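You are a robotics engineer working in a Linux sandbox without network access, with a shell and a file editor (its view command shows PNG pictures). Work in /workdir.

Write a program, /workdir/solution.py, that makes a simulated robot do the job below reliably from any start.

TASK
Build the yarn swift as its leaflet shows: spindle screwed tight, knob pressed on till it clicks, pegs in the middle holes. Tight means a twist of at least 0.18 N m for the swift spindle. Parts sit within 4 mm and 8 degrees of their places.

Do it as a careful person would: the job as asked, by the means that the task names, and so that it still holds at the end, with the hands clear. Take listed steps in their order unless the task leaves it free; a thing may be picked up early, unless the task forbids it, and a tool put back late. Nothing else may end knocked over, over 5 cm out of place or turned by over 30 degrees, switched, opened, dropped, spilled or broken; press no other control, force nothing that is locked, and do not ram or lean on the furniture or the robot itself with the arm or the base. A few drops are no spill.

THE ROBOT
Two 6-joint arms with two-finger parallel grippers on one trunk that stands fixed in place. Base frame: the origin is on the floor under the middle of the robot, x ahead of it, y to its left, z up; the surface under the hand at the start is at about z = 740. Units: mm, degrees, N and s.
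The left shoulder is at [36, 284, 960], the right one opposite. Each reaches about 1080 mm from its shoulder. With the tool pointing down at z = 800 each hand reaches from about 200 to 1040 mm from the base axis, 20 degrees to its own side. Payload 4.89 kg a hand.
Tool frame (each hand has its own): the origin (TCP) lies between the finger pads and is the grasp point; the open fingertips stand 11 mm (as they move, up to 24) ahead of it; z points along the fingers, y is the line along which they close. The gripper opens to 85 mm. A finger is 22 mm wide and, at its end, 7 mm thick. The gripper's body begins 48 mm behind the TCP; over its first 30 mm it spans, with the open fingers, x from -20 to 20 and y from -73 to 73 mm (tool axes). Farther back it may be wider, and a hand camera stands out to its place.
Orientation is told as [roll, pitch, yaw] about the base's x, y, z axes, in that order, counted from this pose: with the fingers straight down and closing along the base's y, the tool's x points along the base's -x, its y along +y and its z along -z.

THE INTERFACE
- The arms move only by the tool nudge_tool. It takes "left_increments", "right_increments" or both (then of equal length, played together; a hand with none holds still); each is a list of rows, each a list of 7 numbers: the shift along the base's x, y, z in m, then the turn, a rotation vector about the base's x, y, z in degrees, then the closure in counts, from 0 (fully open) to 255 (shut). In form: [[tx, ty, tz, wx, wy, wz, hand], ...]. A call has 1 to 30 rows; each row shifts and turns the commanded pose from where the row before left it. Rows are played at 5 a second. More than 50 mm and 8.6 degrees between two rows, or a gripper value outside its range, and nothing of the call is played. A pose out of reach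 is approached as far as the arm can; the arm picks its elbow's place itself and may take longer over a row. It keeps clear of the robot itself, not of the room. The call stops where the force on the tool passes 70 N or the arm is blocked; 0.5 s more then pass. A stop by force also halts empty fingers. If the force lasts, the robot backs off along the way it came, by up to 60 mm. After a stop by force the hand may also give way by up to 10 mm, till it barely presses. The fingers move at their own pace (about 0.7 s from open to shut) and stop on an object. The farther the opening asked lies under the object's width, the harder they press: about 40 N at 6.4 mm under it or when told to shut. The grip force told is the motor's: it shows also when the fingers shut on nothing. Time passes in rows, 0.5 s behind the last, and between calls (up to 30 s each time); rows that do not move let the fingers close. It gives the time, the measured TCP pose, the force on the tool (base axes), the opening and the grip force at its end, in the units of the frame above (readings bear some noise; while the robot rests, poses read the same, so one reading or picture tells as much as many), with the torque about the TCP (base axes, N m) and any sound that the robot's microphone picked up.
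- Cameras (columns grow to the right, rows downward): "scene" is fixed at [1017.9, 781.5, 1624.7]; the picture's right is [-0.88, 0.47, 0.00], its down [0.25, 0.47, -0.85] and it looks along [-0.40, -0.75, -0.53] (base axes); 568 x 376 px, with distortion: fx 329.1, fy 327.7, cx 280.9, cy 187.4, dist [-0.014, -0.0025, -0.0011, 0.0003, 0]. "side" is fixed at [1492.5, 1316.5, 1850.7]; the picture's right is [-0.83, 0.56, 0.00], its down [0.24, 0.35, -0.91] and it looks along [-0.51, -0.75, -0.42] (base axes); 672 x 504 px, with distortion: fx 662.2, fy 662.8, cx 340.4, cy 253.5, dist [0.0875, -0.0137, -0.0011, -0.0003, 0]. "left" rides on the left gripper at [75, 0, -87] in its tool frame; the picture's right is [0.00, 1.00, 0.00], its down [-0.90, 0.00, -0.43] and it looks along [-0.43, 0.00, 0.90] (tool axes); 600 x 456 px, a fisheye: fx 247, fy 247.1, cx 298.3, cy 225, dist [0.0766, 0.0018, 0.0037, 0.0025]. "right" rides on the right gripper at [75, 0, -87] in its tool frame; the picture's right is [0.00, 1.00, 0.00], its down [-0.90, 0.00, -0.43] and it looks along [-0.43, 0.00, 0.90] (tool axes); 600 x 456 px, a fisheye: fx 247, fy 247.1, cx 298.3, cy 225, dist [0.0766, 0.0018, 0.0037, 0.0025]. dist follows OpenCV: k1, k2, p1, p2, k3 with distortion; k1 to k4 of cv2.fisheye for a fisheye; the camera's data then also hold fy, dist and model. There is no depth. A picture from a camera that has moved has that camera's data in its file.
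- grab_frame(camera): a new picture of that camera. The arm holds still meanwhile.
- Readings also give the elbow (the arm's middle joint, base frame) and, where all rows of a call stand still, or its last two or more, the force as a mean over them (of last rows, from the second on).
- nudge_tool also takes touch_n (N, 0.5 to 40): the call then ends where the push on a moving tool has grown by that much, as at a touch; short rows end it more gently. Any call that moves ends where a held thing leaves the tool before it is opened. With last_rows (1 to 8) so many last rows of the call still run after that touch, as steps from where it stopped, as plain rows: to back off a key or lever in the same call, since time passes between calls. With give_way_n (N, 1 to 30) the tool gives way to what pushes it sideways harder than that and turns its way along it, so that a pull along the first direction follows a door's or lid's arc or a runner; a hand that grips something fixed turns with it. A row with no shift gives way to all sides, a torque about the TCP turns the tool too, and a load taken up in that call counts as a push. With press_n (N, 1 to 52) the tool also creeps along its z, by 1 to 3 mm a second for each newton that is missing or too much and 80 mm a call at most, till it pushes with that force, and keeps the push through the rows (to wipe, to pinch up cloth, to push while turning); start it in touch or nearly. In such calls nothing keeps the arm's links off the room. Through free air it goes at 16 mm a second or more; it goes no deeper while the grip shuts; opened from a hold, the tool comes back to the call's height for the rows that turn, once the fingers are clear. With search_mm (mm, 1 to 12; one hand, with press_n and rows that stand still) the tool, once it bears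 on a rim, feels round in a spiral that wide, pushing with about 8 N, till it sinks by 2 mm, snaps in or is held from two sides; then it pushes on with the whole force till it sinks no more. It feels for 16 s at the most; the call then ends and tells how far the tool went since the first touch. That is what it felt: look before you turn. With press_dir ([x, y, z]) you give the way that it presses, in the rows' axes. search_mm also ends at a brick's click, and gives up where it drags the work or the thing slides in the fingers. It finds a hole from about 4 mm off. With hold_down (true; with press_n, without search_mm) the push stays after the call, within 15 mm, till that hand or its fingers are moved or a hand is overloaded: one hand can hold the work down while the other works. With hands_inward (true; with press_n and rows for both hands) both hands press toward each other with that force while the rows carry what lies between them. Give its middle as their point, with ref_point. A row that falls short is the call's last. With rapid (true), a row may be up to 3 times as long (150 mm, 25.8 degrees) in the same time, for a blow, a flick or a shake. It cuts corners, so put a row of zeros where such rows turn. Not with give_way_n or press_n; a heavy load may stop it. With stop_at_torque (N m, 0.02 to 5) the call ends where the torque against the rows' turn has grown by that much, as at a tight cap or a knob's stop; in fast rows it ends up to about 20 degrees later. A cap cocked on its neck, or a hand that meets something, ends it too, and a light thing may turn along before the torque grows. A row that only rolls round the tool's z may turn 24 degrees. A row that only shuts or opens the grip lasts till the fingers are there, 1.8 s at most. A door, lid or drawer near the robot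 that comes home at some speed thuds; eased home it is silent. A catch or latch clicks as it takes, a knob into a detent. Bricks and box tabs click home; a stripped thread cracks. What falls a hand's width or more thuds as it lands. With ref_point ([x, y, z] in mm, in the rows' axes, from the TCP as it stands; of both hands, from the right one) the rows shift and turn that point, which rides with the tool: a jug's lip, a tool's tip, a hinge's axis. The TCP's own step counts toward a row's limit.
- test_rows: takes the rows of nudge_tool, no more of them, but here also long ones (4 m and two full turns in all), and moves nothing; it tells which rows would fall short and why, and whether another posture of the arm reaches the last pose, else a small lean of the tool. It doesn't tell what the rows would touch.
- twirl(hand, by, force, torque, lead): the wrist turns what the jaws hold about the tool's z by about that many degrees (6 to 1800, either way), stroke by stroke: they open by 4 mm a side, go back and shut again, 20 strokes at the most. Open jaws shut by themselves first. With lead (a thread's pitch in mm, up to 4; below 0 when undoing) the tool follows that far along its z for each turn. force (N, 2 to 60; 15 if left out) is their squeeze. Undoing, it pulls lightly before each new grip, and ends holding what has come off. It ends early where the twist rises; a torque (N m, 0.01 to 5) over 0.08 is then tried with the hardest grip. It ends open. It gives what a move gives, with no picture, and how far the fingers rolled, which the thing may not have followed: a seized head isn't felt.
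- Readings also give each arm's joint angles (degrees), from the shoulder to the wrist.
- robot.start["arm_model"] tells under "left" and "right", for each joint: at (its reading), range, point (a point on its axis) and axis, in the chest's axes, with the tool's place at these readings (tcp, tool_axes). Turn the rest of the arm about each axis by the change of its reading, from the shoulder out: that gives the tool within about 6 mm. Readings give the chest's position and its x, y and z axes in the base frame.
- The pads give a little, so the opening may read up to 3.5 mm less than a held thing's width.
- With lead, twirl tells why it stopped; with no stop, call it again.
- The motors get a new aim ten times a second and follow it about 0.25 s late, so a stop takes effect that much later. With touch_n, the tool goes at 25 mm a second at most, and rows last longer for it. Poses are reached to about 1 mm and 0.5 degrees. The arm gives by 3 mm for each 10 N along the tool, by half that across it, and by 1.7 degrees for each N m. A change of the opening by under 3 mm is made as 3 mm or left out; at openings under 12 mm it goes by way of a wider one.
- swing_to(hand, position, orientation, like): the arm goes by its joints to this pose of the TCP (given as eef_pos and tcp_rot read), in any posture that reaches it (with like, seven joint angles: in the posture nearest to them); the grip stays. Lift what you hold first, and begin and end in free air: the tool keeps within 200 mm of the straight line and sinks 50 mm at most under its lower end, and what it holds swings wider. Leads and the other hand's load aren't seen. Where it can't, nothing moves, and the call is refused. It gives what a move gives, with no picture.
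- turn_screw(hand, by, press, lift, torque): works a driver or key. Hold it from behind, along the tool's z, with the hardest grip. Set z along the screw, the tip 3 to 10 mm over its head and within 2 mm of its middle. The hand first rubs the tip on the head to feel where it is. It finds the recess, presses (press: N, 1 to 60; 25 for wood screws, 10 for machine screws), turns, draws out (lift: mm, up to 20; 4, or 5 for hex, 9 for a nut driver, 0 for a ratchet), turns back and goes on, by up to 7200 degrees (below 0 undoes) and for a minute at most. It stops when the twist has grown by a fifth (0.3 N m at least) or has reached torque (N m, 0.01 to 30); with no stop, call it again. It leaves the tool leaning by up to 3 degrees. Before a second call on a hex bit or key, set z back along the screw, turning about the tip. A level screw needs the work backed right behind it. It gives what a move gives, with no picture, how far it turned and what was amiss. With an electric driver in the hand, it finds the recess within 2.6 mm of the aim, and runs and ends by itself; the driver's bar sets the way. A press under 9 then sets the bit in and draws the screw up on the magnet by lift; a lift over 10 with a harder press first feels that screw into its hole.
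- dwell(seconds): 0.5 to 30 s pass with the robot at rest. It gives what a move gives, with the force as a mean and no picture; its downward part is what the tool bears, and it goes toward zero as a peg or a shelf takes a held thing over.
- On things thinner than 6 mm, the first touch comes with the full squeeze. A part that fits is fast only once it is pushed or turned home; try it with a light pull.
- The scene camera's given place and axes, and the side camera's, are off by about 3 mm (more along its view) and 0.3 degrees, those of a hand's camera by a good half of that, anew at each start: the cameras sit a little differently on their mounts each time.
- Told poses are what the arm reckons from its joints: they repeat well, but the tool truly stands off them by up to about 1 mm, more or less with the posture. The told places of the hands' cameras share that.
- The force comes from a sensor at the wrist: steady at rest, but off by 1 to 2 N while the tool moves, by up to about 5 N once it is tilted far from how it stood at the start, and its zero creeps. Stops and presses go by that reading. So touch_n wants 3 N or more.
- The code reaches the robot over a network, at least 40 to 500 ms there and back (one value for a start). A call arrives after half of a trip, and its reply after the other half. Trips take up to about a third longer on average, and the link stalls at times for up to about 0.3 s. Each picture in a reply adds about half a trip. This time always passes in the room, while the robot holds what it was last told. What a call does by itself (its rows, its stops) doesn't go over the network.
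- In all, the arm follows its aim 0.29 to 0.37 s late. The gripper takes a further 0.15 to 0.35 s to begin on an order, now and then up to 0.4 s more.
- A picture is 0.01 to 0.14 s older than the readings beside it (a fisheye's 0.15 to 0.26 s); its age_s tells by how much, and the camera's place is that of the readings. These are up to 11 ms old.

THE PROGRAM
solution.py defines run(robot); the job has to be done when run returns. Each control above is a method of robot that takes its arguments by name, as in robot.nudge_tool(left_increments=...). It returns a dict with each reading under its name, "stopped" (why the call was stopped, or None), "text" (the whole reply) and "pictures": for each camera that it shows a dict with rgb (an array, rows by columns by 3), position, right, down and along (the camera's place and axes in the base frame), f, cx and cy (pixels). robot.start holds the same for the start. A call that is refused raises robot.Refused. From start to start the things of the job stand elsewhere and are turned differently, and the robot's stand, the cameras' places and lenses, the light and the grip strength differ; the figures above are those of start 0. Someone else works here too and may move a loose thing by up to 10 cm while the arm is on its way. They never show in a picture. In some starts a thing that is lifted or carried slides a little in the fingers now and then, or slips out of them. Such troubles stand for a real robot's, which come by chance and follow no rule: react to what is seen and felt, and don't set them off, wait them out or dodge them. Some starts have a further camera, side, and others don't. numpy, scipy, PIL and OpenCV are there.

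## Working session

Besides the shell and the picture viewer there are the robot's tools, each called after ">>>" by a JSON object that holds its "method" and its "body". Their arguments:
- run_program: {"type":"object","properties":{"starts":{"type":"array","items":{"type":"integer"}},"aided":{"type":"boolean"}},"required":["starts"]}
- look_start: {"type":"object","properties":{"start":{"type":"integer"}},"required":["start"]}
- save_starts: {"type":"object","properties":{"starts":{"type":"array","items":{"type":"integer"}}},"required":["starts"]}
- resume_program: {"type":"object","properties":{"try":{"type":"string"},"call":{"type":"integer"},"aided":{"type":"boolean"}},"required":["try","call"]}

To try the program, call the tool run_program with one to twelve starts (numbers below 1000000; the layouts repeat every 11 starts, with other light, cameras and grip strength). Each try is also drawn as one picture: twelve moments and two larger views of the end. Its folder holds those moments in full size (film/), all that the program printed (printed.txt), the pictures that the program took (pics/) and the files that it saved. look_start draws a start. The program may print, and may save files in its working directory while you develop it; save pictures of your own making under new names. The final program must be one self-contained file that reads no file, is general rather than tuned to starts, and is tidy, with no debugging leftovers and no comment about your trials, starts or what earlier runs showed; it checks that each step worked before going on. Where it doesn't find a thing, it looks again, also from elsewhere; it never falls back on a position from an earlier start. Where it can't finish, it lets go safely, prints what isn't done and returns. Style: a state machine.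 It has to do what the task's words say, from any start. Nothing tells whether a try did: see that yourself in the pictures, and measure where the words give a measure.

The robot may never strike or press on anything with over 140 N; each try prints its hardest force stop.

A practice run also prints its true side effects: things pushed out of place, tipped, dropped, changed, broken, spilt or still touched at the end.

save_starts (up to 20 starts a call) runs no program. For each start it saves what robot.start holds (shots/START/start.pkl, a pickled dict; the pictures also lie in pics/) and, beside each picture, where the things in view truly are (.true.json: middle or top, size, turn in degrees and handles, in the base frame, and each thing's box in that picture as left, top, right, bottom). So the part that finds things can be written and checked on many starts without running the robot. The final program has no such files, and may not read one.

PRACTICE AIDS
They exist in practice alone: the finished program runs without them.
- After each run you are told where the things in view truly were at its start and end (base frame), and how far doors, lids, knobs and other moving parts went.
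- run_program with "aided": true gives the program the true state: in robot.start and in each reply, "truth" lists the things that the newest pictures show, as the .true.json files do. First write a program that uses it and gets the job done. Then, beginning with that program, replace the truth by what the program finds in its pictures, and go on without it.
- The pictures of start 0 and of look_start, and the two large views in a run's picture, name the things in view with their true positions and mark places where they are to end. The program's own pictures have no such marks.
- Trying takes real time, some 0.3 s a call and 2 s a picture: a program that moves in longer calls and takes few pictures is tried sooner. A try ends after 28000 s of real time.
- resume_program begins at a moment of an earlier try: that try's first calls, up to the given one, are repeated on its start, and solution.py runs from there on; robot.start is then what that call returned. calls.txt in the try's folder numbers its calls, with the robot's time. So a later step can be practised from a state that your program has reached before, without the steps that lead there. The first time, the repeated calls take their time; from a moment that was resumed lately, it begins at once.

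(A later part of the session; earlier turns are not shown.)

```bash
cd /workdir && cat src/p5.py
```

```text
# ---------------------------------------------------------------- the job

PARKED = vec(450, -620, 1200)
SURVEY = [(440, 130, 0), (440, -130, 0), (680, -100, 0), (860, -70, 25), (900, 130, 20), (700, 130, 0)]  # x, y, lean
SURVEY_HEIGHT, TRAVEL_HEIGHT = TABLE + 320, TABLE + 160
TIGHT = 0.18  # N m
PATIENCE = 14  # setbacks and side moves that one step may take


class Job:
    """The state machine. Each state is a method that gives the next state, or raises a Setback."""

    def __init__(self, robot):
        self.robot, self.hand, self.scene = robot, Hand(robot, 'left'), Scene()
        self.views, self.twists, self.focus = [], [], None
        self.part = self.move = self.held = None
        self.calibrated = self.checked = False
        self.surveys = self.progress = self.efforts = self.tries = self.screwed = self.presses = 0

    def run(self):
        state = self.park
        while state is not None:
            try:
                state = state()
            except (Setback, ValueError) as setback:  # a fit or a choice that has nothing to go on gives the latter
                print(f'Setback: {setback}.')
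                self.efforts += 1
                state = self.recover if self.efforts < PATIENCE + 3 else None
        self.report()

    def report(self):
        undone = [f'the {kind.name} is not fitted' for kind in dict.fromkeys(self.scene.to_do)]
        undone += ['the spindle is not tight'] * (not self.tight) + ['the knob has not clicked'] * (not self.clicked)
        undone += ['the finished swift has not passed its check'] * (not undone and not self.checked)
        print(f'Not done: {"; ".join(undone)}.' if undone else 'The yarn swift is built.')

    # ---- helpers

    @property
    def tight(self):
        """The twist is read three times in a row. Where the jaws keep slipping, a smaller margin has to do."""
        best = max((np.mean(self.twists[i - 3:i]) for i in range(3, len(self.twists) + 1)), default=0)
        return best > TIGHT * (1.8 if len(self.twists) < 30 else 1.3)

    @property
    def clicked(self):
        """The knob snaps as it goes home, and pops if an arm levers it off again."""
        sounds = [sound for sound in self.hand.sounds if sound in ('snap', 'click', 'pop')]
        return self.scene.fitted(KNOB) is not None and sounds[-1:] not in ([], ['pop'])

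    @property
    def holding(self):
        return self.held is not None and self.hand.holds(self.move.grip.width)

    @property
    def lead(self):
        """How far the held part slides down into its place."""
        kind = self.part.kind
        sinks = kind in SEATS and (self.move.step or (kind.round and self.move.target.p[2] > TABLE + 24))
        return SEATS[kind].lead if sinks else 0

    def travel(self, goal):
        hand = self.hand
        if self.held is None:
            hand.go(*self.scene.space().route(hand.aim, goal, hand.gap, None, TRAVEL_HEIGHT))
        else:
            load = Thing(self.part.kind, self.held)
            hand.go(*self.scene.space(self.part).route(hand.aim, goal, hand.gap, load), step=15)

    def look_from(self, pose):
        self.travel(pose)
        if self.hand.closure:
            self.hand.open_to(OPEN)
        return self.hand.look()

    def look_at(self, point, distance, yaw):
        pose = self.scene.viewpoint(point, distance, yaw)
        if pose is None:
            raise Setback('there is no place to look from')
        return self.look_from(pose)

    def find_swift(self, *views):
        if self.scene.built and not self.scene.locate_swift(views):
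            raise Setback('the swift is not seen where it stood')

    def find_part(self, view):
        if not self.scene.refit([view], self.part).good:
            raise Setback(f'the {self.part.kind.name} is not seen where it lay')

    def find_held(self, view):
        """Measure how the part sits in the jaws. It can only have slid between the pads or swung about them."""
        part, tool_pose = self.part, self.hand.pose
        part.pose = expected = tool_pose @ self.held

        def slide(pose):
            return 4 * apart(pose, expected)

        evidence = self.scene.refit([view], part, spread((1, 0.5, 0.15), (0.3, 0.3, 0.5), tool_pose.R), FINE)
        if not evidence.good or evidence.edges < 0.55 or norm(part.pose.p - expected.p) > 0.8:
            tries = [(evidence, part.pose)]
            for sunk, swung in itertools.product((0, 4, 8), (0, 5, -5, 12, -12, 24, -24, 38, -38)):
                part.pose = (tool_pose @ Pose(R=turn([0, swung, 0])) @ self.held).raised(-sunk)
                tries.append((self.scene.refit([view], part, spread((4, 0.5, 4), (0.5, 6, 1), tool_pose.R)), part.pose))
            evidence, part.pose = max(tries, key=lambda pair: (pair[0].good, pair[0].votes - slide(pair[1])))
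        if not evidence.good:
            part.pose = expected
            raise Setback(f'the {part.kind.name} is not seen in the jaws')
        self.held = tool_pose.inv() @ part.pose

    def swung(self):
        """Tell whether the held part has swung in the jaws, away from the upright."""
        self.find_held(self.hand.look())
        return tilt(self.part.pose.R[:, 2]) > 9

    def take_hold(self, kind, pose, width):
        """From above a tool pose, go down to it and shut the jaws."""
        hand = self.hand
        hand.settle(pose.raised(HOVER - 8))
        if hand.feel_down(pose.p[2], touch=6) and hand.pose.p[2] > pose.p[2] + 1.5:
            raise Setback(f'the hand met something on its way to the {kind.name}')
        hand.settle(pose)
        hand.open_to(0)
        if not hand.holds(width):
            raise Setback(f'the hand did not get hold of the {kind.name}')

    def let_go(self, rise):
        """Open and rise. If one finger is under the part, draw it out first."""
        hand, self.held = self.hand, None
        hand.open_to(hand.gap + LET_GO)
        clear = hand.aim.moved(-20 * hand.aim.R[:, 2] * (abs(hand.aim.R[2, 1]) > 0.6))
        hand.go(clear, clear.raised(rise), step=15)

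    # ---- states: finding things

    def park(self):
        other = Hand(self.robot, 'right')
        for hand in (other, self.hand):
            hand.go(hand.aim.raised(max(0, TABLE + 380 - hand.aim.p[2])))
        other.go(Pose(PARKED, other.aim.R))
        return self.survey

    def survey(self):
        yaw = (0, -60, 60)[self.surveys % 3]
        self.surveys += 1
        self.views = [self.look_from(Pose((x, y, SURVEY_HEIGHT), tool(yaw, (lean, 0)))) for x, y, lean in SURVEY]
        self.scene.detect(self.views)
        if not self.calibrated and any(not thing.kind.round for thing in self.scene.loose):
            return self.calibrate
        return self.look_closer if self.scene.missing else self.choose

    def look_closer(self):
        """Parts are missing: look from two more sides at the last places of work and at what covers the table."""
        scene = self.scene
        if scene.inland is None:
            raise Setback('the table is not seen')
        covered = scene.clutter[(scene.clutter[:, 2] < TABLE + 20) & (norm(scene.clutter - SHOULDER) < 1100)]
        places, visited = [p for p in (self.focus, scene.site and scene.site.p) if p is not None], []
        for place in places + sorted(covered, key=lambda p: norm(p - SHOULDER)):
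            if len(visited) < 3 and all(norm(place - p) > 150 for p in visited) and scene.viewpoint(place, 280, 0):
                self.views += [self.look_at(place, 280, yaw) for yaw in (-90, 90)]
                visited.append(place)
        scene.detect(self.views)
        return self.choose if self.calibrated else self.calibrate

    def calibrate(self):
        """Learn how the camera sits on the hand, from views of the same things with the hand turned."""
        scene, hand = self.scene, self.hand
        bars = [thing for thing in scene.loose if not thing.kind.round]
        if not bars:
            raise Setback('neither a foot nor an arm is to be seen')
        bar = min(bars, key=lambda thing: norm(thing.pose.p - SHOULDER))
        views = [self.look_at(bar.pose.p, 220, yaw) for yaw in (0, 110, -110)]
        near = [t for t in scene.things if t.kind is not LEAFLET and norm(t.pose.p - bar.pose.p) < 200]
        for thing in near:
            thing.pose = thing.pose.raised(-scene.afloat(thing))
        guesses = [(thing, resting(thing, sag=0.02)) for thing in near]
        fit(views, guesses, scene.without(*near), WIDE, spread((2.5, 2.5, 5), (0.3, 0.3, 0.3)))
        if not all(Evidence([view], bar, scene.things).good for view in views):
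            raise Setback(f'the views of the {bar.kind.name} do not agree')
        hand.mount, self.calibrated = views[0].told.inv() @ views[0].camera, True
        for view in self.views:
            view.camera = view.told @ hand.mount
        scene.detect(self.views)
        return self.look_closer if scene.missing else self.choose

    # ---- states: moving one part

    def choose(self):
        """Decide what comes next: finishing the last step, clearing the site, or the next part of the leaflet."""
        scene = self.scene
        if len(scene.built) > self.progress:
            self.progress, self.efforts, scene.tried_grips = len(scene.built), 0, []
        if self.efforts >= PATIENCE:
            return self.leave
        if scene.fitted(SPINDLE) and not self.tight:
            return self.screw
        if scene.fitted(KNOB) and not self.clicked and self.presses < 3:
            return self.press_knob
        if not scene.to_do:
            return self.inspect
        kind = scene.to_do[0]
        parts = [thing for thing in scene.loose if thing.kind is kind]
        if not parts:
            raise Setback(f'the {kind.name} is not to be seen')
        if not scene.built:
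            scene.choose_site()
        blocking = [thing for thing in scene.loose if thing.kind is not kind and scene.in_the_way(thing)]
        self.part = min(blocking or parts, key=lambda thing: norm(thing.pose.p - scene.site.p))
        if self.part.kind is LOWER_FOOT and misfit(self.part, scene.seat(kind, None, None, self.part.pose.R)) < 0.3:
            return self.count_in
        return self.examine

    def examine(self):
        self.focus = self.part.pose.p
        view = self.look_at(self.focus, 220 if self.part.kind.round else 270, yaw_and_lean(self.hand.aim.R)[0])
        self.scene.review(view)
        self.find_part(view)
        return self.plan

    def plan(self):
        """Find a way to move the part. If there is none, the loose part next to it has to be moved first."""
        scene, part = self.scene, self.part
        self.move, self.tries = scene.plan(part, Posture(self.hand.aim).roll), 0
        if isinstance(self.move, Move):
            part.pose = self.move.grip.source
            self.efforts += not self.move.step
            return self.pick
        self.efforts += 1
        if self.move:
            return self.drag if isinstance(self.move, Drag) else self.turn_arms
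        self.part = scene.neighbour(part)
        if self.part is None or self.efforts >= PATIENCE:
            raise Setback(f'there is no way to take the {part.kind.name}')
        return self.examine

    def turn_arms(self):
        hand, scene, (grip, angle) = self.hand, self.scene, self.move
        hand.open_to(grip.width + grip.spare)
        self.travel(grip.pose.raised(HOVER))
        self.take_hold(SWIFT, grip.pose, grip.width)
        hand.play([grip.pose.spun(a, scene.site.p) for a in np.linspace(0, angle, 3 + int(abs(angle) / 1.5))])
        scene.spin_arms(angle)
        self.let_go(45)
        self.find_swift(hand.look())
        return self.choose

    def drag(self):
        """Draw a part that cannot be gripped along the table, with the shut fingers pressed on it."""
        hand, (pose, shift) = self.hand, self.move
        hand.open_to(0)
        self.travel(pose.raised(20))
        self.find_part(hand.look())
        if not hand.feel_down(pose.p[2] - 9, touch=3, step=3):
            raise Setback(f'the fingers did not meet the {self.part.kind.name}')
        force = 4 if self.part.kind.round else 7
        hand.press(force)
        hand.press(force, path(hand.aim, hand.aim.moved(shift), 6))
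        hand.go(hand.aim.raised(25), step=10)
        self.scene.loose.remove(self.part)
        return self.survey

    def pick(self):
        hand, scene, part, grip = self.hand, self.scene, self.part, self.move.grip
        scene.tried_grips.append(grip.pose)
        if part.kind is KNOB:
            hand.sounds = []
        hand.open_to(grip.width + grip.spare)
        self.travel(grip.pose.raised(HOVER))
        view = hand.look()
        scene.review(view)
        self.find_part(view)
        if misfit(part, grip.source) > 1.5:
            self.efforts += 1
            return self.plan
        self.take_hold(part.kind, part.pose @ grip.source.inv() @ grip.pose, grip.width)
        scene.refit([hand.look()], part)
        self.move, self.held = self.move._replace(grip=grip._replace(source=part.pose)), hand.pose.inv() @ part.pose
        return self.carry

    def carry(self):
        self.travel((self.move.target @ self.held.inv()).raised(self.lead + 12))
        return self.align

    def align(self):
        """Over the target, measure the held part and its seat in one picture."""
        hand, scene, part, move = self.hand, self.scene, self.part, self.move
        if not self.holding:
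            raise Setback(f'the {part.kind.name} has slipped out')
        view, self.focus = hand.look(), move.target.p
        self.find_held(view)
        if move.host is not None:
            self.find_swift(view)
            play = 1 if move.host.kind is PEG else 0.3
            evidence = scene.refit([view], move.host, spread((0.5, 0.5, 0.1), (play, play, 0.3)), FINE)
            if move.host.kind is PEG and evidence.votes < -25:
                raise Setback('the peg is not seen under the roller')
            self.move = move._replace(target=scene.seat(part.kind, move.host, move.point, part.pose.R))
        goal = self.move.target @ self.held.inv()
        if norm(turn_of(goal.R @ hand.aim.R.T)) > 3 or norm(goal.raised(self.lead + 12).p - hand.aim.p) > 6:
            self.tries += 1
            if self.tries > 6:
                raise Setback(f'the {part.kind.name} does not keep still')
            hand.go(goal.raised(self.lead + 12), step=10)
            return self.align
        return self.lower

    def lower(self):
        """Let the part down by touch. If it stops on a rim, feel round for the way in.

        A push on an arm can lever the knob off, so pegs and rollers get a second look before that.
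        """
        hand, part = self.hand, self.part
        goal, on_arm = self.move.target @ self.held.inv(), self.move.step and part.kind in (PEG, ROLLER)
        bottom = goal.raised(0 if on_arm else -2)
        above, inside = goal.raised(self.lead + 5), bottom.raised(max(0, self.lead - 3))
        hand.settle(above)
        hand.play(path(above, inside, 1.5) + path(inside, bottom, 4), touch_n=5)
        searched = False
        for _ in range(2 if self.lead else 0):
            if self.holding and hand.pose.p[2] > goal.p[2] + 3:
                hand.feel_down(bottom.p[2], touch=4 if on_arm else 6, step=1.5 if on_arm else 3)
            if self.holding and hand.pose.p[2] > goal.p[2] + 3 and not (on_arm and (searched or self.tries < 2)):
                hand.press(10, search_mm=3.5)
                searched = True
        if not self.holding:
            raise Setback(f'the {part.kind.name} has slipped out')
        if hand.pose.p[2] < goal.p[2] + 3 and not (on_arm and searched and self.swung()):
            return self.release
        self.tries += 2
        if self.tries > 6:
            raise Setback(f'the {part.kind.name} does not go into its place')
        hand.go(hand.aim.raised(goal.p[2] + self.lead + 12 - hand.aim.p[2]), step=10)
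        return self.align

    def release(self):
        """Let go, and see that the part stays where it was put."""
        hand, scene, part, move = self.hand, self.scene, self.part, self.move
        part.pose = move.target
        self.let_go(45)
        if not part.kind.round and part.as_usual < 0.9:
            scene.loose.remove(part)
            return self.survey
        view = hand.look()
        if not move.step:
            self.find_part(view)
            return self.choose
        scene.felt_home = part.kind
        self.find_swift(view)
        if not scene.seated([view], part, move.host, move.point):
            raise Setback(f'the {part.kind.name} is not seen in its place')
        return self.count_in

    def count_in(self):
        self.scene.loose.remove(self.part)
        self.scene.built.append(self.part)
        return self.choose

    # ---- states: making fast

    def screw(self):
        """Turn the spindle in, stroke by stroke. Pressing down keeps the feet from turning along."""
        hand, scene, spindle = self.hand, self.scene, self.scene.fitted(SPINDLE)
        self.focus, space = spindle.pose.p, scene.space(spindle, scene.fitted(LOWER_FOOT), scene.fitted(UPPER_FOOT))

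        def grip(roll):
            hub = max(SCREWED_HOME + 1.5, SEATS[SPINDLE].z - self.screwed / 300)
            pose = Pose([*spindle.pose.p[:2], hub + 19], tool(0))
            return pose.spun(roll - Posture(pose).swing)

        free = itertools.groupby(range(160, -161, -8), lambda roll: space.room(grip(roll), SPINDLE.width, LET_GO) > 0)
        rolls = max((list(group) for is_free, group in free if is_free), key=len, default=[])
        if len(rolls) < 6:
            raise Setback('there is no room to turn the spindle')
        hand.open_to(SPINDLE.width + LET_GO + 5)
        self.travel(grip(rolls[0]).raised(HOVER + 10))
        self.find_swift(hand.look())
        self.take_hold(SPINDLE, grip(rolls[0]), SPINDLE.width)
        while not self.stroke(rolls[-1]):
            if self.screwed > 3000:
                self.screwed = 1100
                raise Setback('the spindle does not get tight')
            hand.open_to(SPINDLE.width + LET_GO)
            hand.play([grip(roll) for roll in rolls[::-2] + rolls[:1]])
            hand.settle(grip(rolls[0]))
            hand.open_to(0)
            if not hand.holds(SPINDLE.width):
                raise Setback('the hand did not get hold of the spindle')
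        spindle.pose = Pose([*spindle.pose.p[:2], SCREWED_HOME], stood_up(spindle.pose.R))
        self.let_go(50)
        self.find_swift(hand.look())
        return self.choose

    def stroke(self, last_roll):
        """Turn the held spindle clockwise until the wrist's roll is used up: fast at first, in small steps at last.

        Tells whether it got tight.
        """
        hand, resisted = self.hand, False
        hand.press(6)
        zero = hand.read('moment')[2]
        while not self.tight:
            roll = Posture(hand.aim).roll
            if roll - last_roll < 4:
                return False
            step, rows = (1.5, 2) if resisted else (23 if self.screwed < 1100 else 5, 30)
            angles = np.linspace(0, roll - last_roll, 1 + math.ceil((roll - last_roll) / step))[1:rows + 1]
            stopped = hand.press(6, [hand.aim.spun(-angle) for angle in angles], stop_at_torque=1 if resisted else 0.12)
            self.screwed += roll - Posture(hand.aim).roll
            twist = hand.read('moment')[2] - zero
            if resisted:
                self.twists.append(twist)
            resisted = bool(stopped) or twist > 0.08
        return True

    def press_knob(self):
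        """Press on the knob with the shut fingers, harder and harder, until it clicks."""
        hand, scene, knob = self.hand, self.scene, self.scene.fitted(KNOB)
        self.focus, space = knob.pose.p, scene.space(knob)
        height = (KNOB.shape.profile[-1, 1] + fingertip(0)) * UP
        turns = [tool(yaw_and_lean(hand.aim.R)[0] + twist) for twist in sorted(range(-180, 180, 30), key=abs)]
        R = next((R for R in turns if space.access(Pose(knob.pose.p + height, R), 0, 0, 20) > 0), None)
        if R is None:
            raise Setback('there is no room to press the knob')
        if hand.aim.p[2] < knob.pose.p[2] + height[2] + 10:
            hand.go(hand.aim.raised(30))
        hand.open_to(0)
        self.travel(Pose(knob.pose.p + height, R).raised(20))
        self.find_swift(hand.look())
        hand.settle(Pose(knob.pose.p + height, R).raised(6))
        hand.feel_down(hand.aim.p[2] - 10, step=2)
        for force in (20, 27, 34, 40, 46, 52, 52):
            if not self.clicked:
                hand.press(force)
        self.presses = 0 if self.clicked else self.presses + 1
        hand.go(hand.aim.raised(40), step=10)
        return self.choose

    # ---- states: ending

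    def inspect(self):
        """Look the swift over from three sides. Its arms are to stand midway between the feet, as in the leaflet."""
        scene = self.scene
        self.focus = scene.site.p + 70 * UP
        views = [self.look_at(self.focus, 280, yaw) for yaw in (-110, 0, 110)]
        self.find_swift(*views)
        for part in scene.notice_unseated(views, [thing for thing in scene.built if thing.kind in (PEG, ROLLER)]):
            raise Setback(f'a {part.kind.name} is not seen in its place')
        self.move = abs(scene.skew) > 3 and scene.plan_turning(-scene.skew)
        if self.move:
            self.efforts += 1
            return self.turn_arms
        self.checked = abs(scene.skew) < 6
        return self.leave

    def recover(self):
        """Get the hand free: put back what it holds, or else set it down where it is."""
        hand, part = self.hand, self.part
        if self.holding:
            if self.move.target is not self.move.grip.source:
                self.move, self.tries = Move(self.move.grip, self.move.grip.source), 0
                return self.carry
            hand.feel_down(hand.aim.p[2] - (hand.pose @ self.held).out(part.shape.skin)[:, 2].min() + TABLE - 3)
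        if self.held is not None:
            self.focus = vec(*(hand.pose @ self.held).p[:2], TABLE)
        if hand.closure == 255 and hand.gap > 5:
            self.let_go(0)
        self.held, self.scene.loose = None, [thing for thing in self.scene.loose if thing is not part]
        return self.survey if self.efforts < PATIENCE else self.leave

    def leave(self):
        self.travel(Pose((*SURVEY[0][:2], SURVEY_HEIGHT), tool(0)))


def run(robot):
    Job(robot).run()
```

```bash
cd /workdir && cat src/p3.py && sed -n 150,348p src/p1.py
```

```text
# ---------------------------------------------------------------- the arm

DOWN = np.diag([-1.0, 1.0, -1.0])
BEAM = vec(120, 960)  # x and z of the front edge of the beam that carries the arms
PARKED_ARM = vec(150, -320)  # x and y of the right upper arm while that arm is parked
CAMERA = vec(75, 0, -87)  # in the tool's frame
OPEN = 85.3


class Setback(Exception):
    """A step did not work. The job may go on after a new look."""


def tool(yaw, lean=(0, 0)):
    """The tool's axes: pointing down, turned by a yaw, then leaning its tip so many degrees along x and y."""
    return turn([lean[1], -lean[0], 0]) @ about_z(yaw) @ DOWN


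def yaw_and_lean(R):
    lean = unit(R[:2, 2]) * tilt(-R[:, 2])
    return heading((turn([-lean[1], lean[0], 0]) @ R @ DOWN)[:, 0]), lean


def outward(p):
    return unit((p - SHOULDER) * (1, 1, 0))


def fingertip(gap):
    """How far the fingertips stand ahead of the TCP."""
    return float(np.interp(gap, [18.5, 28.3, 38.4, 52.5, 68.5, OPEN], [24.5, 23.9, 23, 21, 17, 11.1]))


def pads(gap, tip):
    return Boxes([((-11, side * gap / 2, tip - 40), (11, side * (gap / 2 + 7.5), tip)) for side in (-1, 1)])


def gripper_body(gap, tip):
    knuckles = [((-20, side * gap / 2, tip - 62), (20, side * (gap / 2 + 31), tip - 34)) for side in (-1, 1)]
    return Boxes(knuckles + [((-20, -68, -95), (20, 68, -50)), ((-40, -44, -145), (40, 44, -66)),
                             ((38, -25, -125), (98, 25, -74))])


def blinds(gap):
    """Clouds of points on the pads, the fingers' links and the palm, which hide things from the hand's camera."""
    near, tip = gap / 2, fingertip(gap)
    pad, palm = lattice((-11, near, tip - 40), (11, near + 7.5, tip), 12), lattice((-40, 0, -100), (40, 40, -64), 12)
    links = np.r_[lattice((-20, near, tip - 62), (20, near + 28, tip - 38), 12),
                  lattice((-20, 20, -100), (20, 70, -66), 12)]
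    return [X * (1, side, 1) for X in (pad, palm, links) for side in (-1, 1)]


class Posture:
    """The left arm at a tool pose: its reach to spare, its first and last joint angles, and its outer links."""

    def __init__(self, pose):
        x, z = pose.R[:, 0], pose.R[:, 2]
        wrist = pose.p - 242 * z - SHOULDER
        self.swing = -heading(wrist) - math.degrees(math.asin(min(1, 134 / norm(wrist[:2]))))
        ahead, aside = towards(-self.swing), towards(90 - self.swing)
        link = unit(np.cross(z, aside))
        self.roll = heading([-link @ x, np.cross(link, x) @ z])
        out, up = (wrist - 100 * link) @ ahead, (wrist - 100 * link)[2]
        span = math.hypot(out, up)
        rise = math.atan2(up, out) + math.acos(np.clip((span ** 2 + 425 ** 2 - 392 ** 2) / (850 * span), -1, 1))
        elbow = SHOULDER + 425 * (math.cos(rise) * ahead + math.sin(rise) * UP)
        wrist, knee = SHOULDER + wrist, SHOULDER + wrist - 100 * link
        joints = np.array([wrist, knee, pose.p - 150 * z, pose.out(CAMERA)])
        free = (norm(np.maximum(joints[:2, ::2] - BEAM, 0)).min() > 85 and norm(joints[:, :2] - PARKED_ARM).min() > 145
                and norm((joints[:2] - SHOULDER + 134 * aside)[:, :2]).min() > 160)
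        self.spare = 817 - span if free and abs(self.roll) < 168 and abs(z @ aside) < 0.82 else -100
        self.links = [(pose.p - 160 * z, wrist - 15 * z, 46), (wrist, knee - 15 * link, 46),
                      (knee, knee + 120 * aside, 46), (knee + 110 * aside, knee + 170 * aside, 58),
                      (knee + 127 * aside, elbow, 58)]


def path(start, goal, step=45.0, turning=8.0):
    """Poses from one pose to another; the tool turns the way round that its last joint allows."""
    (yaw0, lean0), (yaw1, lean1) = yaw_and_lean(start.R), yaw_and_lean(goal.R)
    a, b = Posture(start), Posture(goal)
    rough = (b.roll - b.swing) - (a.roll - a.swing)
    yaw = rough + wrap(yaw1 - yaw0 - rough)
    count = max(1, math.ceil(norm(goal.p - start.p) / step), math.ceil((abs(yaw) + norm(lean1 - lean0)) / turning))
    return [Pose(start.p + t * (goal.p - start.p), tool(yaw0 + t * yaw, lean0 + t * (lean1 - lean0)))
            for t in np.arange(1, count + 1) / count]


def corners(stops):
    """The stops of a way, less the first and those that it passes straight through."""
    kept = stops[:1]
    for stop, after in zip(stops[1:], stops[2:]):
        if all(apart(stop, pose) > 3 for pose in kept[-1:] + path(kept[-1], after, 3, 3)):
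            kept.append(stop)
    return kept[1:] + stops[-1:]


class Hand:
    def __init__(self, robot, name):
        self.robot, self.name, self.reply = robot, name, robot.start
        self.aim, self.closure, self.mount, self.sounds = self.pose, 0.0, Pose(), []

    def read(self, key):
        return self.reply[f'{self.name}_{key}']

    @property
    def pose(self):
        attitude = Rotation.from_euler('xyz', self.read('tcp_rot'), degrees=True)
        return Pose(self.read('eef_pos'), attitude.as_matrix() @ DOWN)

    @property
    def gap(self):
        return self.read('finger_gap')

    def play(self, poses, **options):
        """Send the tool through poses. Gives the reason if it was stopped on the way."""
        for first in range(0, len(poses), 30):
            chunk = poses[first:first + 30]
            rows = [[*map(float, np.r_[(b.p - a.p) / 1000, turn_of(b.R @ a.R.T)]), self.closure]
                    for a, b in zip([self.aim] + chunk, chunk)]
            try:
                self.reply = self.robot.nudge_tool(**{f'{self.name}_increments': rows}, **options)
            except self.robot.Refused as refusal:
                raise Setback(f'a move was refused: {refusal}') from refusal
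            for sounds in re.findall(r'^heard: (.*)', self.reply['text'], re.MULTILINE):
                self.sounds += re.findall(r'\w+', sounds)
            stopped, self.aim = self.reply['stopped'], chunk[-1]
            if stopped or 'press_n' in options or norm(self.pose.p - self.aim.p) > 1.8:
                self.aim = self.pose
            if stopped:
                return stopped
        return None

    def go(self, *stops, step=45.0):
        """Move through free air, pausing at each corner."""
        poses = []
        for start, goal in zip((self.aim, *stops), stops):
            poses += poses[-1:] + path(start, goal, step)
        stopped = self.play(poses)
        if not stopped and norm(self.pose.p - stops[-1].p) > 4:
            stopped = self.play(path(self.aim, stops[-1], step))
        if stopped or norm(self.pose.p - stops[-1].p) > 4:
            raise Setback(f'the hand did not get there: {stopped or "out of reach"}')

    def settle(self, goal):
        """Go to a pose nearby and trim away what the arm leaves undone."""
        self.go(goal, step=20)
        for _ in range(3):
            shift, turning = goal.p - self.pose.p, turn_of(goal.R @ self.pose.R.T)
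            if np.abs(shift).max() < 0.55 and np.abs(turning).max() < 0.35:
                break
            shift, turning = shift - np.clip(shift, -0.2, 0.2), turning - np.clip(turning, -0.15, 0.15)
            self.aim = Pose(goal.p - shift, turn(-turning) @ goal.R)
            self.go(goal)

    def feel_down(self, z, touch=5, step=4):
        """Lower the TCP to a height, or until it touches something."""
        return self.play(path(self.aim, self.aim.raised(z - self.aim.p[2]), step), touch_n=touch)

    def press(self, force, poses=(), **options):
        return self.play(list(poses) or [self.aim] * 3, press_n=force, press_dir=[0, 0, -1], **options)

    def open_to(self, gap):
        self.closure = float(np.clip(255 * (1 - gap / OPEN), 0, 255))
        self.play([self.aim] * 2)

    def holds(self, width):
        return self.closure == 255 and abs(self.gap - width) < 3.6

    def look(self):
        self.play([self.aim])
        picture = self.robot.grab_frame(camera=self.name)['pictures'][self.name]
        return View(picture, self.mount, [self.pose.out(X) for X in blinds(self.gap)])


class Space:
    """Tells how much room the arm has among things."""
    PLENTY = 14.0

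    def __init__(self, things, clutter):
        self.points = np.concatenate([thing.skin for thing in things] + [clutter])
        margins = [np.full(len(thing.shape.skin), 6.0 * (thing.kind is LEAFLET)) for thing in things]
        self.margins = np.concatenate(margins + [np.full(len(clutter), 6.0)])

    def clearance(self, shape, pose):
        near = norm(self.points - pose.p) < shape.radius + 30
        return (shape.distance(pose.into(self.points[near])) - self.margins[near]).min(initial=30)

    def room(self, pose, width, spare=0.0):
        """Clearance beyond what is needed, with the jaws opened by `spare` more than `width`; below 0 it won't do."""
        posture = Posture(pose)
        fingers, body = (shape(width + spare, fingertip(width)) for shape in (pads, gripper_body))
        if posture.spare < 4 or pose.out(fingers.corners)[:, 2].min() < TABLE + 1 \
                or pose.out(body.corners)[:, 2].min() < TABLE + 5:
            return -1.0
        room = min(self.clearance(fingers, pose) - 1, self.clearance(body, pose) - 3, self.PLENTY)
        for a, b, radius in posture.links if room > 0 else ():
            high = self.points[:, 2] > min(a[2], b[2]) - radius - 35
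            X = self.points[high] - a
            along = np.clip(X @ (b - a) / norm(b - a) ** 2, 0, 1)
            room = min(room, (norm(X - along[:, None] * (b - a)) - self.margins[high]).min(initial=999) - radius - 8,
                       min(a[2], b[2]) - radius - TABLE - 10)
        return room

    def access(self, pose, width, spare, rise):
        """The least room on the way straight down to a pose."""
        room = self.PLENTY
        for height in (0, rise / 2, rise):
            room = min(room, self.room(pose.raised(height), width, spare)) if room > 0 else room
        return room

    def eased(self, pose, gap):
        """A pose itself, or the nearest one with room if it strains the arm."""
        if Posture(pose).spare >= 4:
            return pose
        yaw, lean = yaw_and_lean(pose.R)
        options = [Pose(pose.p - inward * outward(pose.p) + 5 * UP, tool(yaw + twist, part * lean))
                   for inward, twist, part in itertools.product((0, 10, 25, 50), (0, 10, -10), (1, 0.8, 0.5, 0))]
        return min((option for option in options if self.room(option, gap) > 0 and Posture(option).spare >= 8),
                   key=lambda option: apart(option, pose), default=pose)

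    def route(self, start, goal, gap, load=None, floor=0.0):
        """Stops that lead up from the start, across at the lowest clear height, and down to the goal.

        The load is a thing in the tool's frame. It is carried low for as long as nothing is in its way.
        """
        def climb(pose, z):
            top = over = pose.raised(max(0, z - pose.p[2]))
            for _ in range(40):
                top = top.raised(-8) if Posture(top).spare < 4 and top.p[2] > pose.p[2] + 8 else top
                over = over.moved(-10 * outward(over.p)) if Posture(over).spare < 12 else over
                if Posture(top).spare >= 4 and Posture(over).spare >= 12:
                    break
            return [top] if top is over else [top, over]

        def clear(pose, margin):
            if load is not None:
                carried = pose @ load.pose
                height = carried.out(load.shape.skin)[:, 2].min() - TABLE
                if min(self.clearance(load.shape, carried), height) < margin + 6:
                    return False
            return self.room(pose, gap) > margin

        def stairs(stops, margin):
            level, steps = start.p[2] + 20, []
            for a, b in zip(stops, stops[1:]):
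                poses = [a] + path(a, b, 18)
                for pair in zip(poses, poses[1:]):
                    while level < pair[0].p[2] and not all(clear(pose.below(level), margin) for pose in pair):
                        steps += [pair[0].below(level), pair[0].below(level + 25)]
                        level += 25
                steps.append(b.below(level))
            return [stops[0].below(start.p[2] + 20)] + steps

        first, lowest = self.eased(start, gap), max(floor, min(start.p[2], goal.p[2]))
        for margin, z in itertools.product((10, 2), np.arange(lowest, max(1130, lowest + 1), 15)):
            up, down = climb(first, z), climb(goal, z)[::-1]
            if clear(up[-1], margin) and clear(down[0], margin):
                for via in ([], [Pose(up[-1].p, down[0].R)], [Pose(down[0].p, up[-1].R)]):
                    stops = up + via + down
                    if all(clear(pose, margin) for a, b in zip(stops, stops[1:]) for pose in path(a, b, 18)):
                        return corners([start, first] + (stops if load is None else stairs(stops, margin)) + [goal])
        raise Setback('there is no clear way for the hand')
        self.boxes = [(np.minimum(a, b), np.maximum(a, b)) for a, b in np.array(boxes, float)]
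        self.corners = np.array([c for box in self.boxes for c in itertools.product(*zip(*box))])
        self.radius = norm(self.corners).max()

    def distance(self, X):
        return np.min([box_distance(np.maximum(lo - X, X - hi)) for lo, hi in self.boxes], 0)

    def hides(self, X, eye, grow):
        sight = np.where(np.abs(eye - X) < 1e-9, 1e-9, eye - X)
        hidden = np.zeros(len(X), bool)
        for lo, hi in self.boxes:
            a, b = (lo - grow - X) / sight, (hi + grow - X) / sight
            hidden |= np.maximum(np.minimum(a, b).max(1), 0) < np.minimum(np.maximum(a, b).min(1), 1)
        return hidden


class Bar(Boxes):
    """A bar along x with holes along z and, if asked, a notch in its upper half."""

    def __init__(self, length, width, height, notch=0.0, holes=(), bore=0.0):
        l, w, h, n = length / 2, width / 2, height / 2, notch / 2
        self.half = vec(l, w, h)
        super().__init__([((-l, -w, -h), (-n, w, h)), ((n, -w, -h), (l, w, h)), ((-l, -w, -h), (l, w, 0))]
                         if notch else [(-self.half, self.half)])
        top = [(l - 1, h), (n, h), (n, 0), (-n, 0), (-n, h), (1 - l, h)] if notch else [(l, h), (-l, h)]
        side = [(-l, -h), (l, -h)] + top
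        pieces = []
        for (x0, z0), (x1, z1) in zip(side, side[1:] + side[:1]):
            pieces += [line((x0, y, z0), (x1, y, z1), 5) for y in (-w, w)] + [line((x0, -w, z0), (x0, w, z0), w / 8)]
        pieces += [ring(x, 0, z, bore, 16) for x in holes for z in (-h, 0 if abs(x) < n else h)]
        self.creases = join(pieces)
        points = np.concatenate([lattice(lo, hi, 9) for lo, hi in self.boxes])
        self.skin = points[self.distance(points) > -0.1]
        self.core = lattice((6 - l, 6 - w, 0), (l - 6, w - 6, 0), w * 0.6)

    def edges(self, eye):
        return self.creases


class Leaflet(Boxes):
    """A card that leans back from the front edge of its foot; its origin is the middle of that edge."""
    STANCE = turn([-28, 0, 0])

    def __init__(self, width, height, depth):
        w = width / 2
        super().__init__([((-w, 0, 0), (w, 1, height))])
        rim = [(-w, 0, 0), (w, 0, 0), (w, 0, height), (-w, 0, height)]
        self.creases = join([line(a, b, 8) for a, b in zip(rim, rim[1:] + rim[:1])])
        foot = lattice((-w, -4, 1), (w, depth - 4, 1), 12) @ self.STANCE
        self.skin = np.r_[lattice((-w, 0, 0), (w, 0, height), 12), foot]
        self.core = lattice((10 - w, 0, 10), (w - 10, 0, height - 10), 20)

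    def edges(self, eye):
        return self.creases


class Turned:
    """A part turned about z, given by its (radius, z) profile from the bottom up and the bore at its ends."""

    def __init__(self, profile, bore=0.0):
        self.profile = np.array(profile, float)
        self.radius = norm(self.profile).max()
        self.normals = unit(np.diff(self.profile, axis=0))[:, ::-1] * (1, -1)
        self.spans = [(a[1], b[1], a[0], b[0]) for a, b in zip(self.profile, self.profile[1:]) if b[1] > a[1]]
        self.mouths = [ring(0, 0, z, bore, 24) for z in self.profile[[0, -1], 1] if bore]
        levels = [(z, r0 + (r1 - r0) * (z - z0) / (z1 - z0)) for z0, z1, r0, r1 in self.spans
                  for z in np.linspace(z0, z1, math.ceil((z1 - z0) / 6) + 1)]
        self.skin = np.concatenate([ring(0, 0, z, r, 4 + int(r))[0] for z, r in levels])
        self.core = np.concatenate([ring(0, 0, 0.93 * z, 0.6 * r + 0.5 * bore, int(r * r / 12) + 1)[0]
                                    for z, r in levels])

    def distance(self, X):
        rho, z = norm(X[:, :2]), X[:, 2]
        return np.min([box_distance(np.c_[rho - max(r0, r1), np.maximum(z0 - z, z - z1)])
                       for z0, z1, r0, r1 in self.spans], 0)

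    def holds(self):
        """Places along the axis where jaws would meet the part with their middle, and its width at each."""
        def width(z, reach):
            return 2 * max(max(r0, r1) for z0, z1, r0, r1 in self.spans if z0 - reach < z < z1 + reach)

        places = np.arange(self.profile[0, 1] + 4, self.profile[-1, 1] - 3, 9)
        return [(z, width(z, 6)) for z in places if width(z, 6) == width(z, 13)]

    def edges(self, eye):
        pieces = list(self.mouths)
        for (r, z), n0, n1 in zip(self.profile[1:], self.normals, self.normals[1:]):
            if n0[0] * n1[1] - n0[1] * n1[0] > 0:
                X, T = ring(0, 0, z, r, max(16, int(3.2 * r)))
                sight = np.c_[X[:, :2] @ eye[:2] / r - r, np.full(len(X), eye[2] - z)]
                keep = ((sight @ n0) * (sight @ n1) < 0) | ((sight @ n0 > 0) & (n0 @ n1 < 0.3))
                pieces.append((X[keep], T[keep]))
        for (r0, z0), (r1, z1), n in zip(self.profile, self.profile[1:], self.normals):
            if n[0] < 0.1 or math.hypot(r1 - r0, z1 - z0) < 3.5:
                continue
            graze = (r0 - n[1] / n[0] * (eye[2] - z0)) / max(norm(eye[:2]), 1e-6)
            for side in (-1, 1) if abs(graze) < 1 else ():
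                way = towards(heading(eye) + side * math.degrees(math.acos(graze)))
                pieces.append(line(r0 * way + z0 * UP, r1 * way + z1 * UP, 2, 0.7))
        return join(pieces)

    def hides(self, X, eye, grow):
        sight = eye - X
        rise = np.where(np.abs(sight[:, 2]) < 1e-9, 1e-9, sight[:, 2])
        nearest = -(X[:, :2] * sight[:, :2]).sum(1) / np.maximum((sight[:, :2] ** 2).sum(1), 1e-9)
        hidden = np.zeros(len(X), bool)
        for z0, z1, r0, r1 in self.spans:
            a, b = (z0 - grow - X[:, 2]) / rise, (z1 + grow - X[:, 2]) / rise
            t0, t1 = np.maximum(np.minimum(a, b), 0), np.minimum(np.maximum(a, b), 1)
            rho = norm(X[:, :2] + np.clip(nearest, t0, t1)[:, None] * sight[:, :2])
            hidden |= (t0 < t1) & (rho < (min(r0, r1) if grow < 0 else max(r0, r1)) + grow)
        return hidden


class Group:
    """Several things taken as one rigid shape."""

    def __init__(self, things, origin):
        self.members = [(t.shape, origin.inv() @ t.pose) for t in things]
        self.radius = max(norm(pose.p) + shape.radius for shape, pose in self.members)
        self.core = np.concatenate([pose.out(shape.core) for shape, pose in self.members])

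    def edges(self, eye):
        seen = [(shape.edges(pose.into(eye)), pose) for shape, pose in self.members]
        return join([(pose.out(X), T @ pose.R.T) for (X, T), pose in seen])

    def hides(self, X, eye, grow):
        return np.any([shape.hides(pose.into(X), pose.into(eye), grow) for shape, pose in self.members], 0)


# ---------------------------------------------------------------- the things of the job

class Kind:
    """A kind of thing: its shape, its colours, the attitudes it rests in (the usual one first) and how it is held.

    width: between the jaws; hold: where along its axis it is held; depth: how far the fingertips reach past that.
    """

    def __init__(self, name, shape, colours, rests, width=0.0, hold=0.0, depth=0.0):
        self.name, self.shape, self.colours, self.rests = name, shape, colours, rests
        self.width, self.hold, self.depth = width, hold, depth
        self.round = isinstance(shape, Turned)


class Thing:
    def __init__(self, kind, pose, shape=None):
        self.kind, self.pose, self.shape = kind, pose, shape or kind.shape

    @property
    def skin(self):
        return self.pose.out(self.shape.skin)

    @property
    def as_usual(self):
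        """1 if the thing has its usual side up, -1 if it has that side down."""
        return self.pose.R[2] @ self.kind.rests[0][2]

    def distance(self, X):
        return self.shape.distance(self.pose.into(X))


FOOT = Bar(240, 32, 20, 33.6, [0], 4.3)
ARM = Bar(280, 28, 16, 29.2, [-120, -90, -60, 0, 60, 90, 120], 5.2)
LOWER_FOOT = Kind('lower foot', FOOT, ['dark wood'], [UPRIGHT], 32, 0, 7)
UPPER_FOOT = Kind('upper foot', FOOT, ['dark wood'], [FLIPPED], 32, 0, 7)
LOWER_ARM = Kind('lower arm', ARM, ['light wood'], [UPRIGHT], 28, 0, 5.5)
UPPER_ARM = Kind('upper arm', ARM, ['light wood'], [FLIPPED], 28, 0, 5.5)
SPINDLE = Kind('spindle', Turned([(0, -23.5), (3.4, -23.5), (3.85, -22), (3.85, -7.9), (14.6, -7.9), (14.6, 7.9),
                                  (4.9, 7.9), (4.9, 33.4), (3.85, 33.4), (3.85, 42.7), (0, 42.7)]),
               ['brass', 'grey'], [ON_SIDE, ON_SIDE.T], 29.3, 0, 6)
WASHER = Kind('washer', Turned([(0, -4), (16, -4), (16, 4), (0, 4)], 5.6), ['grey'], [UPRIGHT, ON_SIDE], 32, 0, 2.2)
KNOB = Kind('knob', Turned([(0, -10), (13, -10), (13, 3), (11.75, 7), (8, 9), (0, 10)]),
            ['red'], [UPRIGHT, FLIPPED, ON_SIDE, ON_SIDE.T], 25.6, -3, 4)
PEG = Kind('peg', Turned([(0, -15), (5, -15), (5, 0), (9, 0), (9, 4), (6, 4), (6, 58), (4, 60), (0, 60)]),
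           ['light wood'], [ON_SIDE, ON_SIDE.T, UPRIGHT], 12, 46, 12)
ROLLER = Kind('roller', Turned([(0, -22.5), (14.7, -22.5), (14.7, -17.5), (11.4, -16.3), (11.4, 16.3), (14.7, 17.5),
                                (14.7, 22.5), (0, 22.5)], 7), ['blue'], [UPRIGHT, ON_SIDE], 29.6, 20, 15)
BLOCK = Kind('peg block', Bar(230, 44, 26), ['light wood', 'dark wood'], [UPRIGHT])
LEAFLET = Kind('leaflet', Leaflet(420, 300, 193), ['grey'], [Leaflet.STANCE, about_z(180) @ Leaflet.STANCE])
SWIFT = Kind('swift', None, ['dark wood', 'light wood', 'brass', 'grey', 'red', 'blue'], [UPRIGHT])
BLOCK_HOLES = [Pose([side * x, 0, 13]) for side in (-1, 1) for x in (-40, 5, 50, 95)]  # for the block either way round
HOLE_FLOOR = TABLE + 11  # where the tip of a peg is while it stands in the block

STEPS = [LOWER_FOOT, UPPER_FOOT, SPINDLE, WASHER, LOWER_ARM, UPPER_ARM, KNOB] + [PEG] * 4 + [ROLLER] * 4
SPINNING = (LOWER_ARM, UPPER_ARM, PEG, ROLLER)

# Where a part goes: on which parts, over which points of them, at what height, and how far it slides into place.
Seat = collections.namedtuple('Seat', 'hosts points z lead')
SEATS = {
    UPPER_FOOT: Seat([LOWER_FOOT], [(0, 0, 0)], TABLE + 10, 20),
    SPINDLE: Seat([UPPER_FOOT], [(0, 0, 0)], TABLE + 34, 10),
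    WASHER: Seat([SPINDLE], [(0, 0, 38)], TABLE + 40, 35),
    LOWER_ARM: Seat([SPINDLE], [(0, 0, 38)], TABLE + 52, 27),
    UPPER_ARM: Seat([LOWER_ARM], [(0, 0, 0)], TABLE + 52, 19),
    KNOB: Seat([SPINDLE], [(0, 0, 38)], TABLE + 73.3, 8),
    PEG: Seat([LOWER_ARM, UPPER_ARM], [(-90, 0, 0), (90, 0, 0)], TABLE + 60, 15),
    ROLLER: Seat([PEG], [(0, 0, 56)], TABLE + 86.5, 57),
}
SCREWED_HOME = TABLE + 28
```

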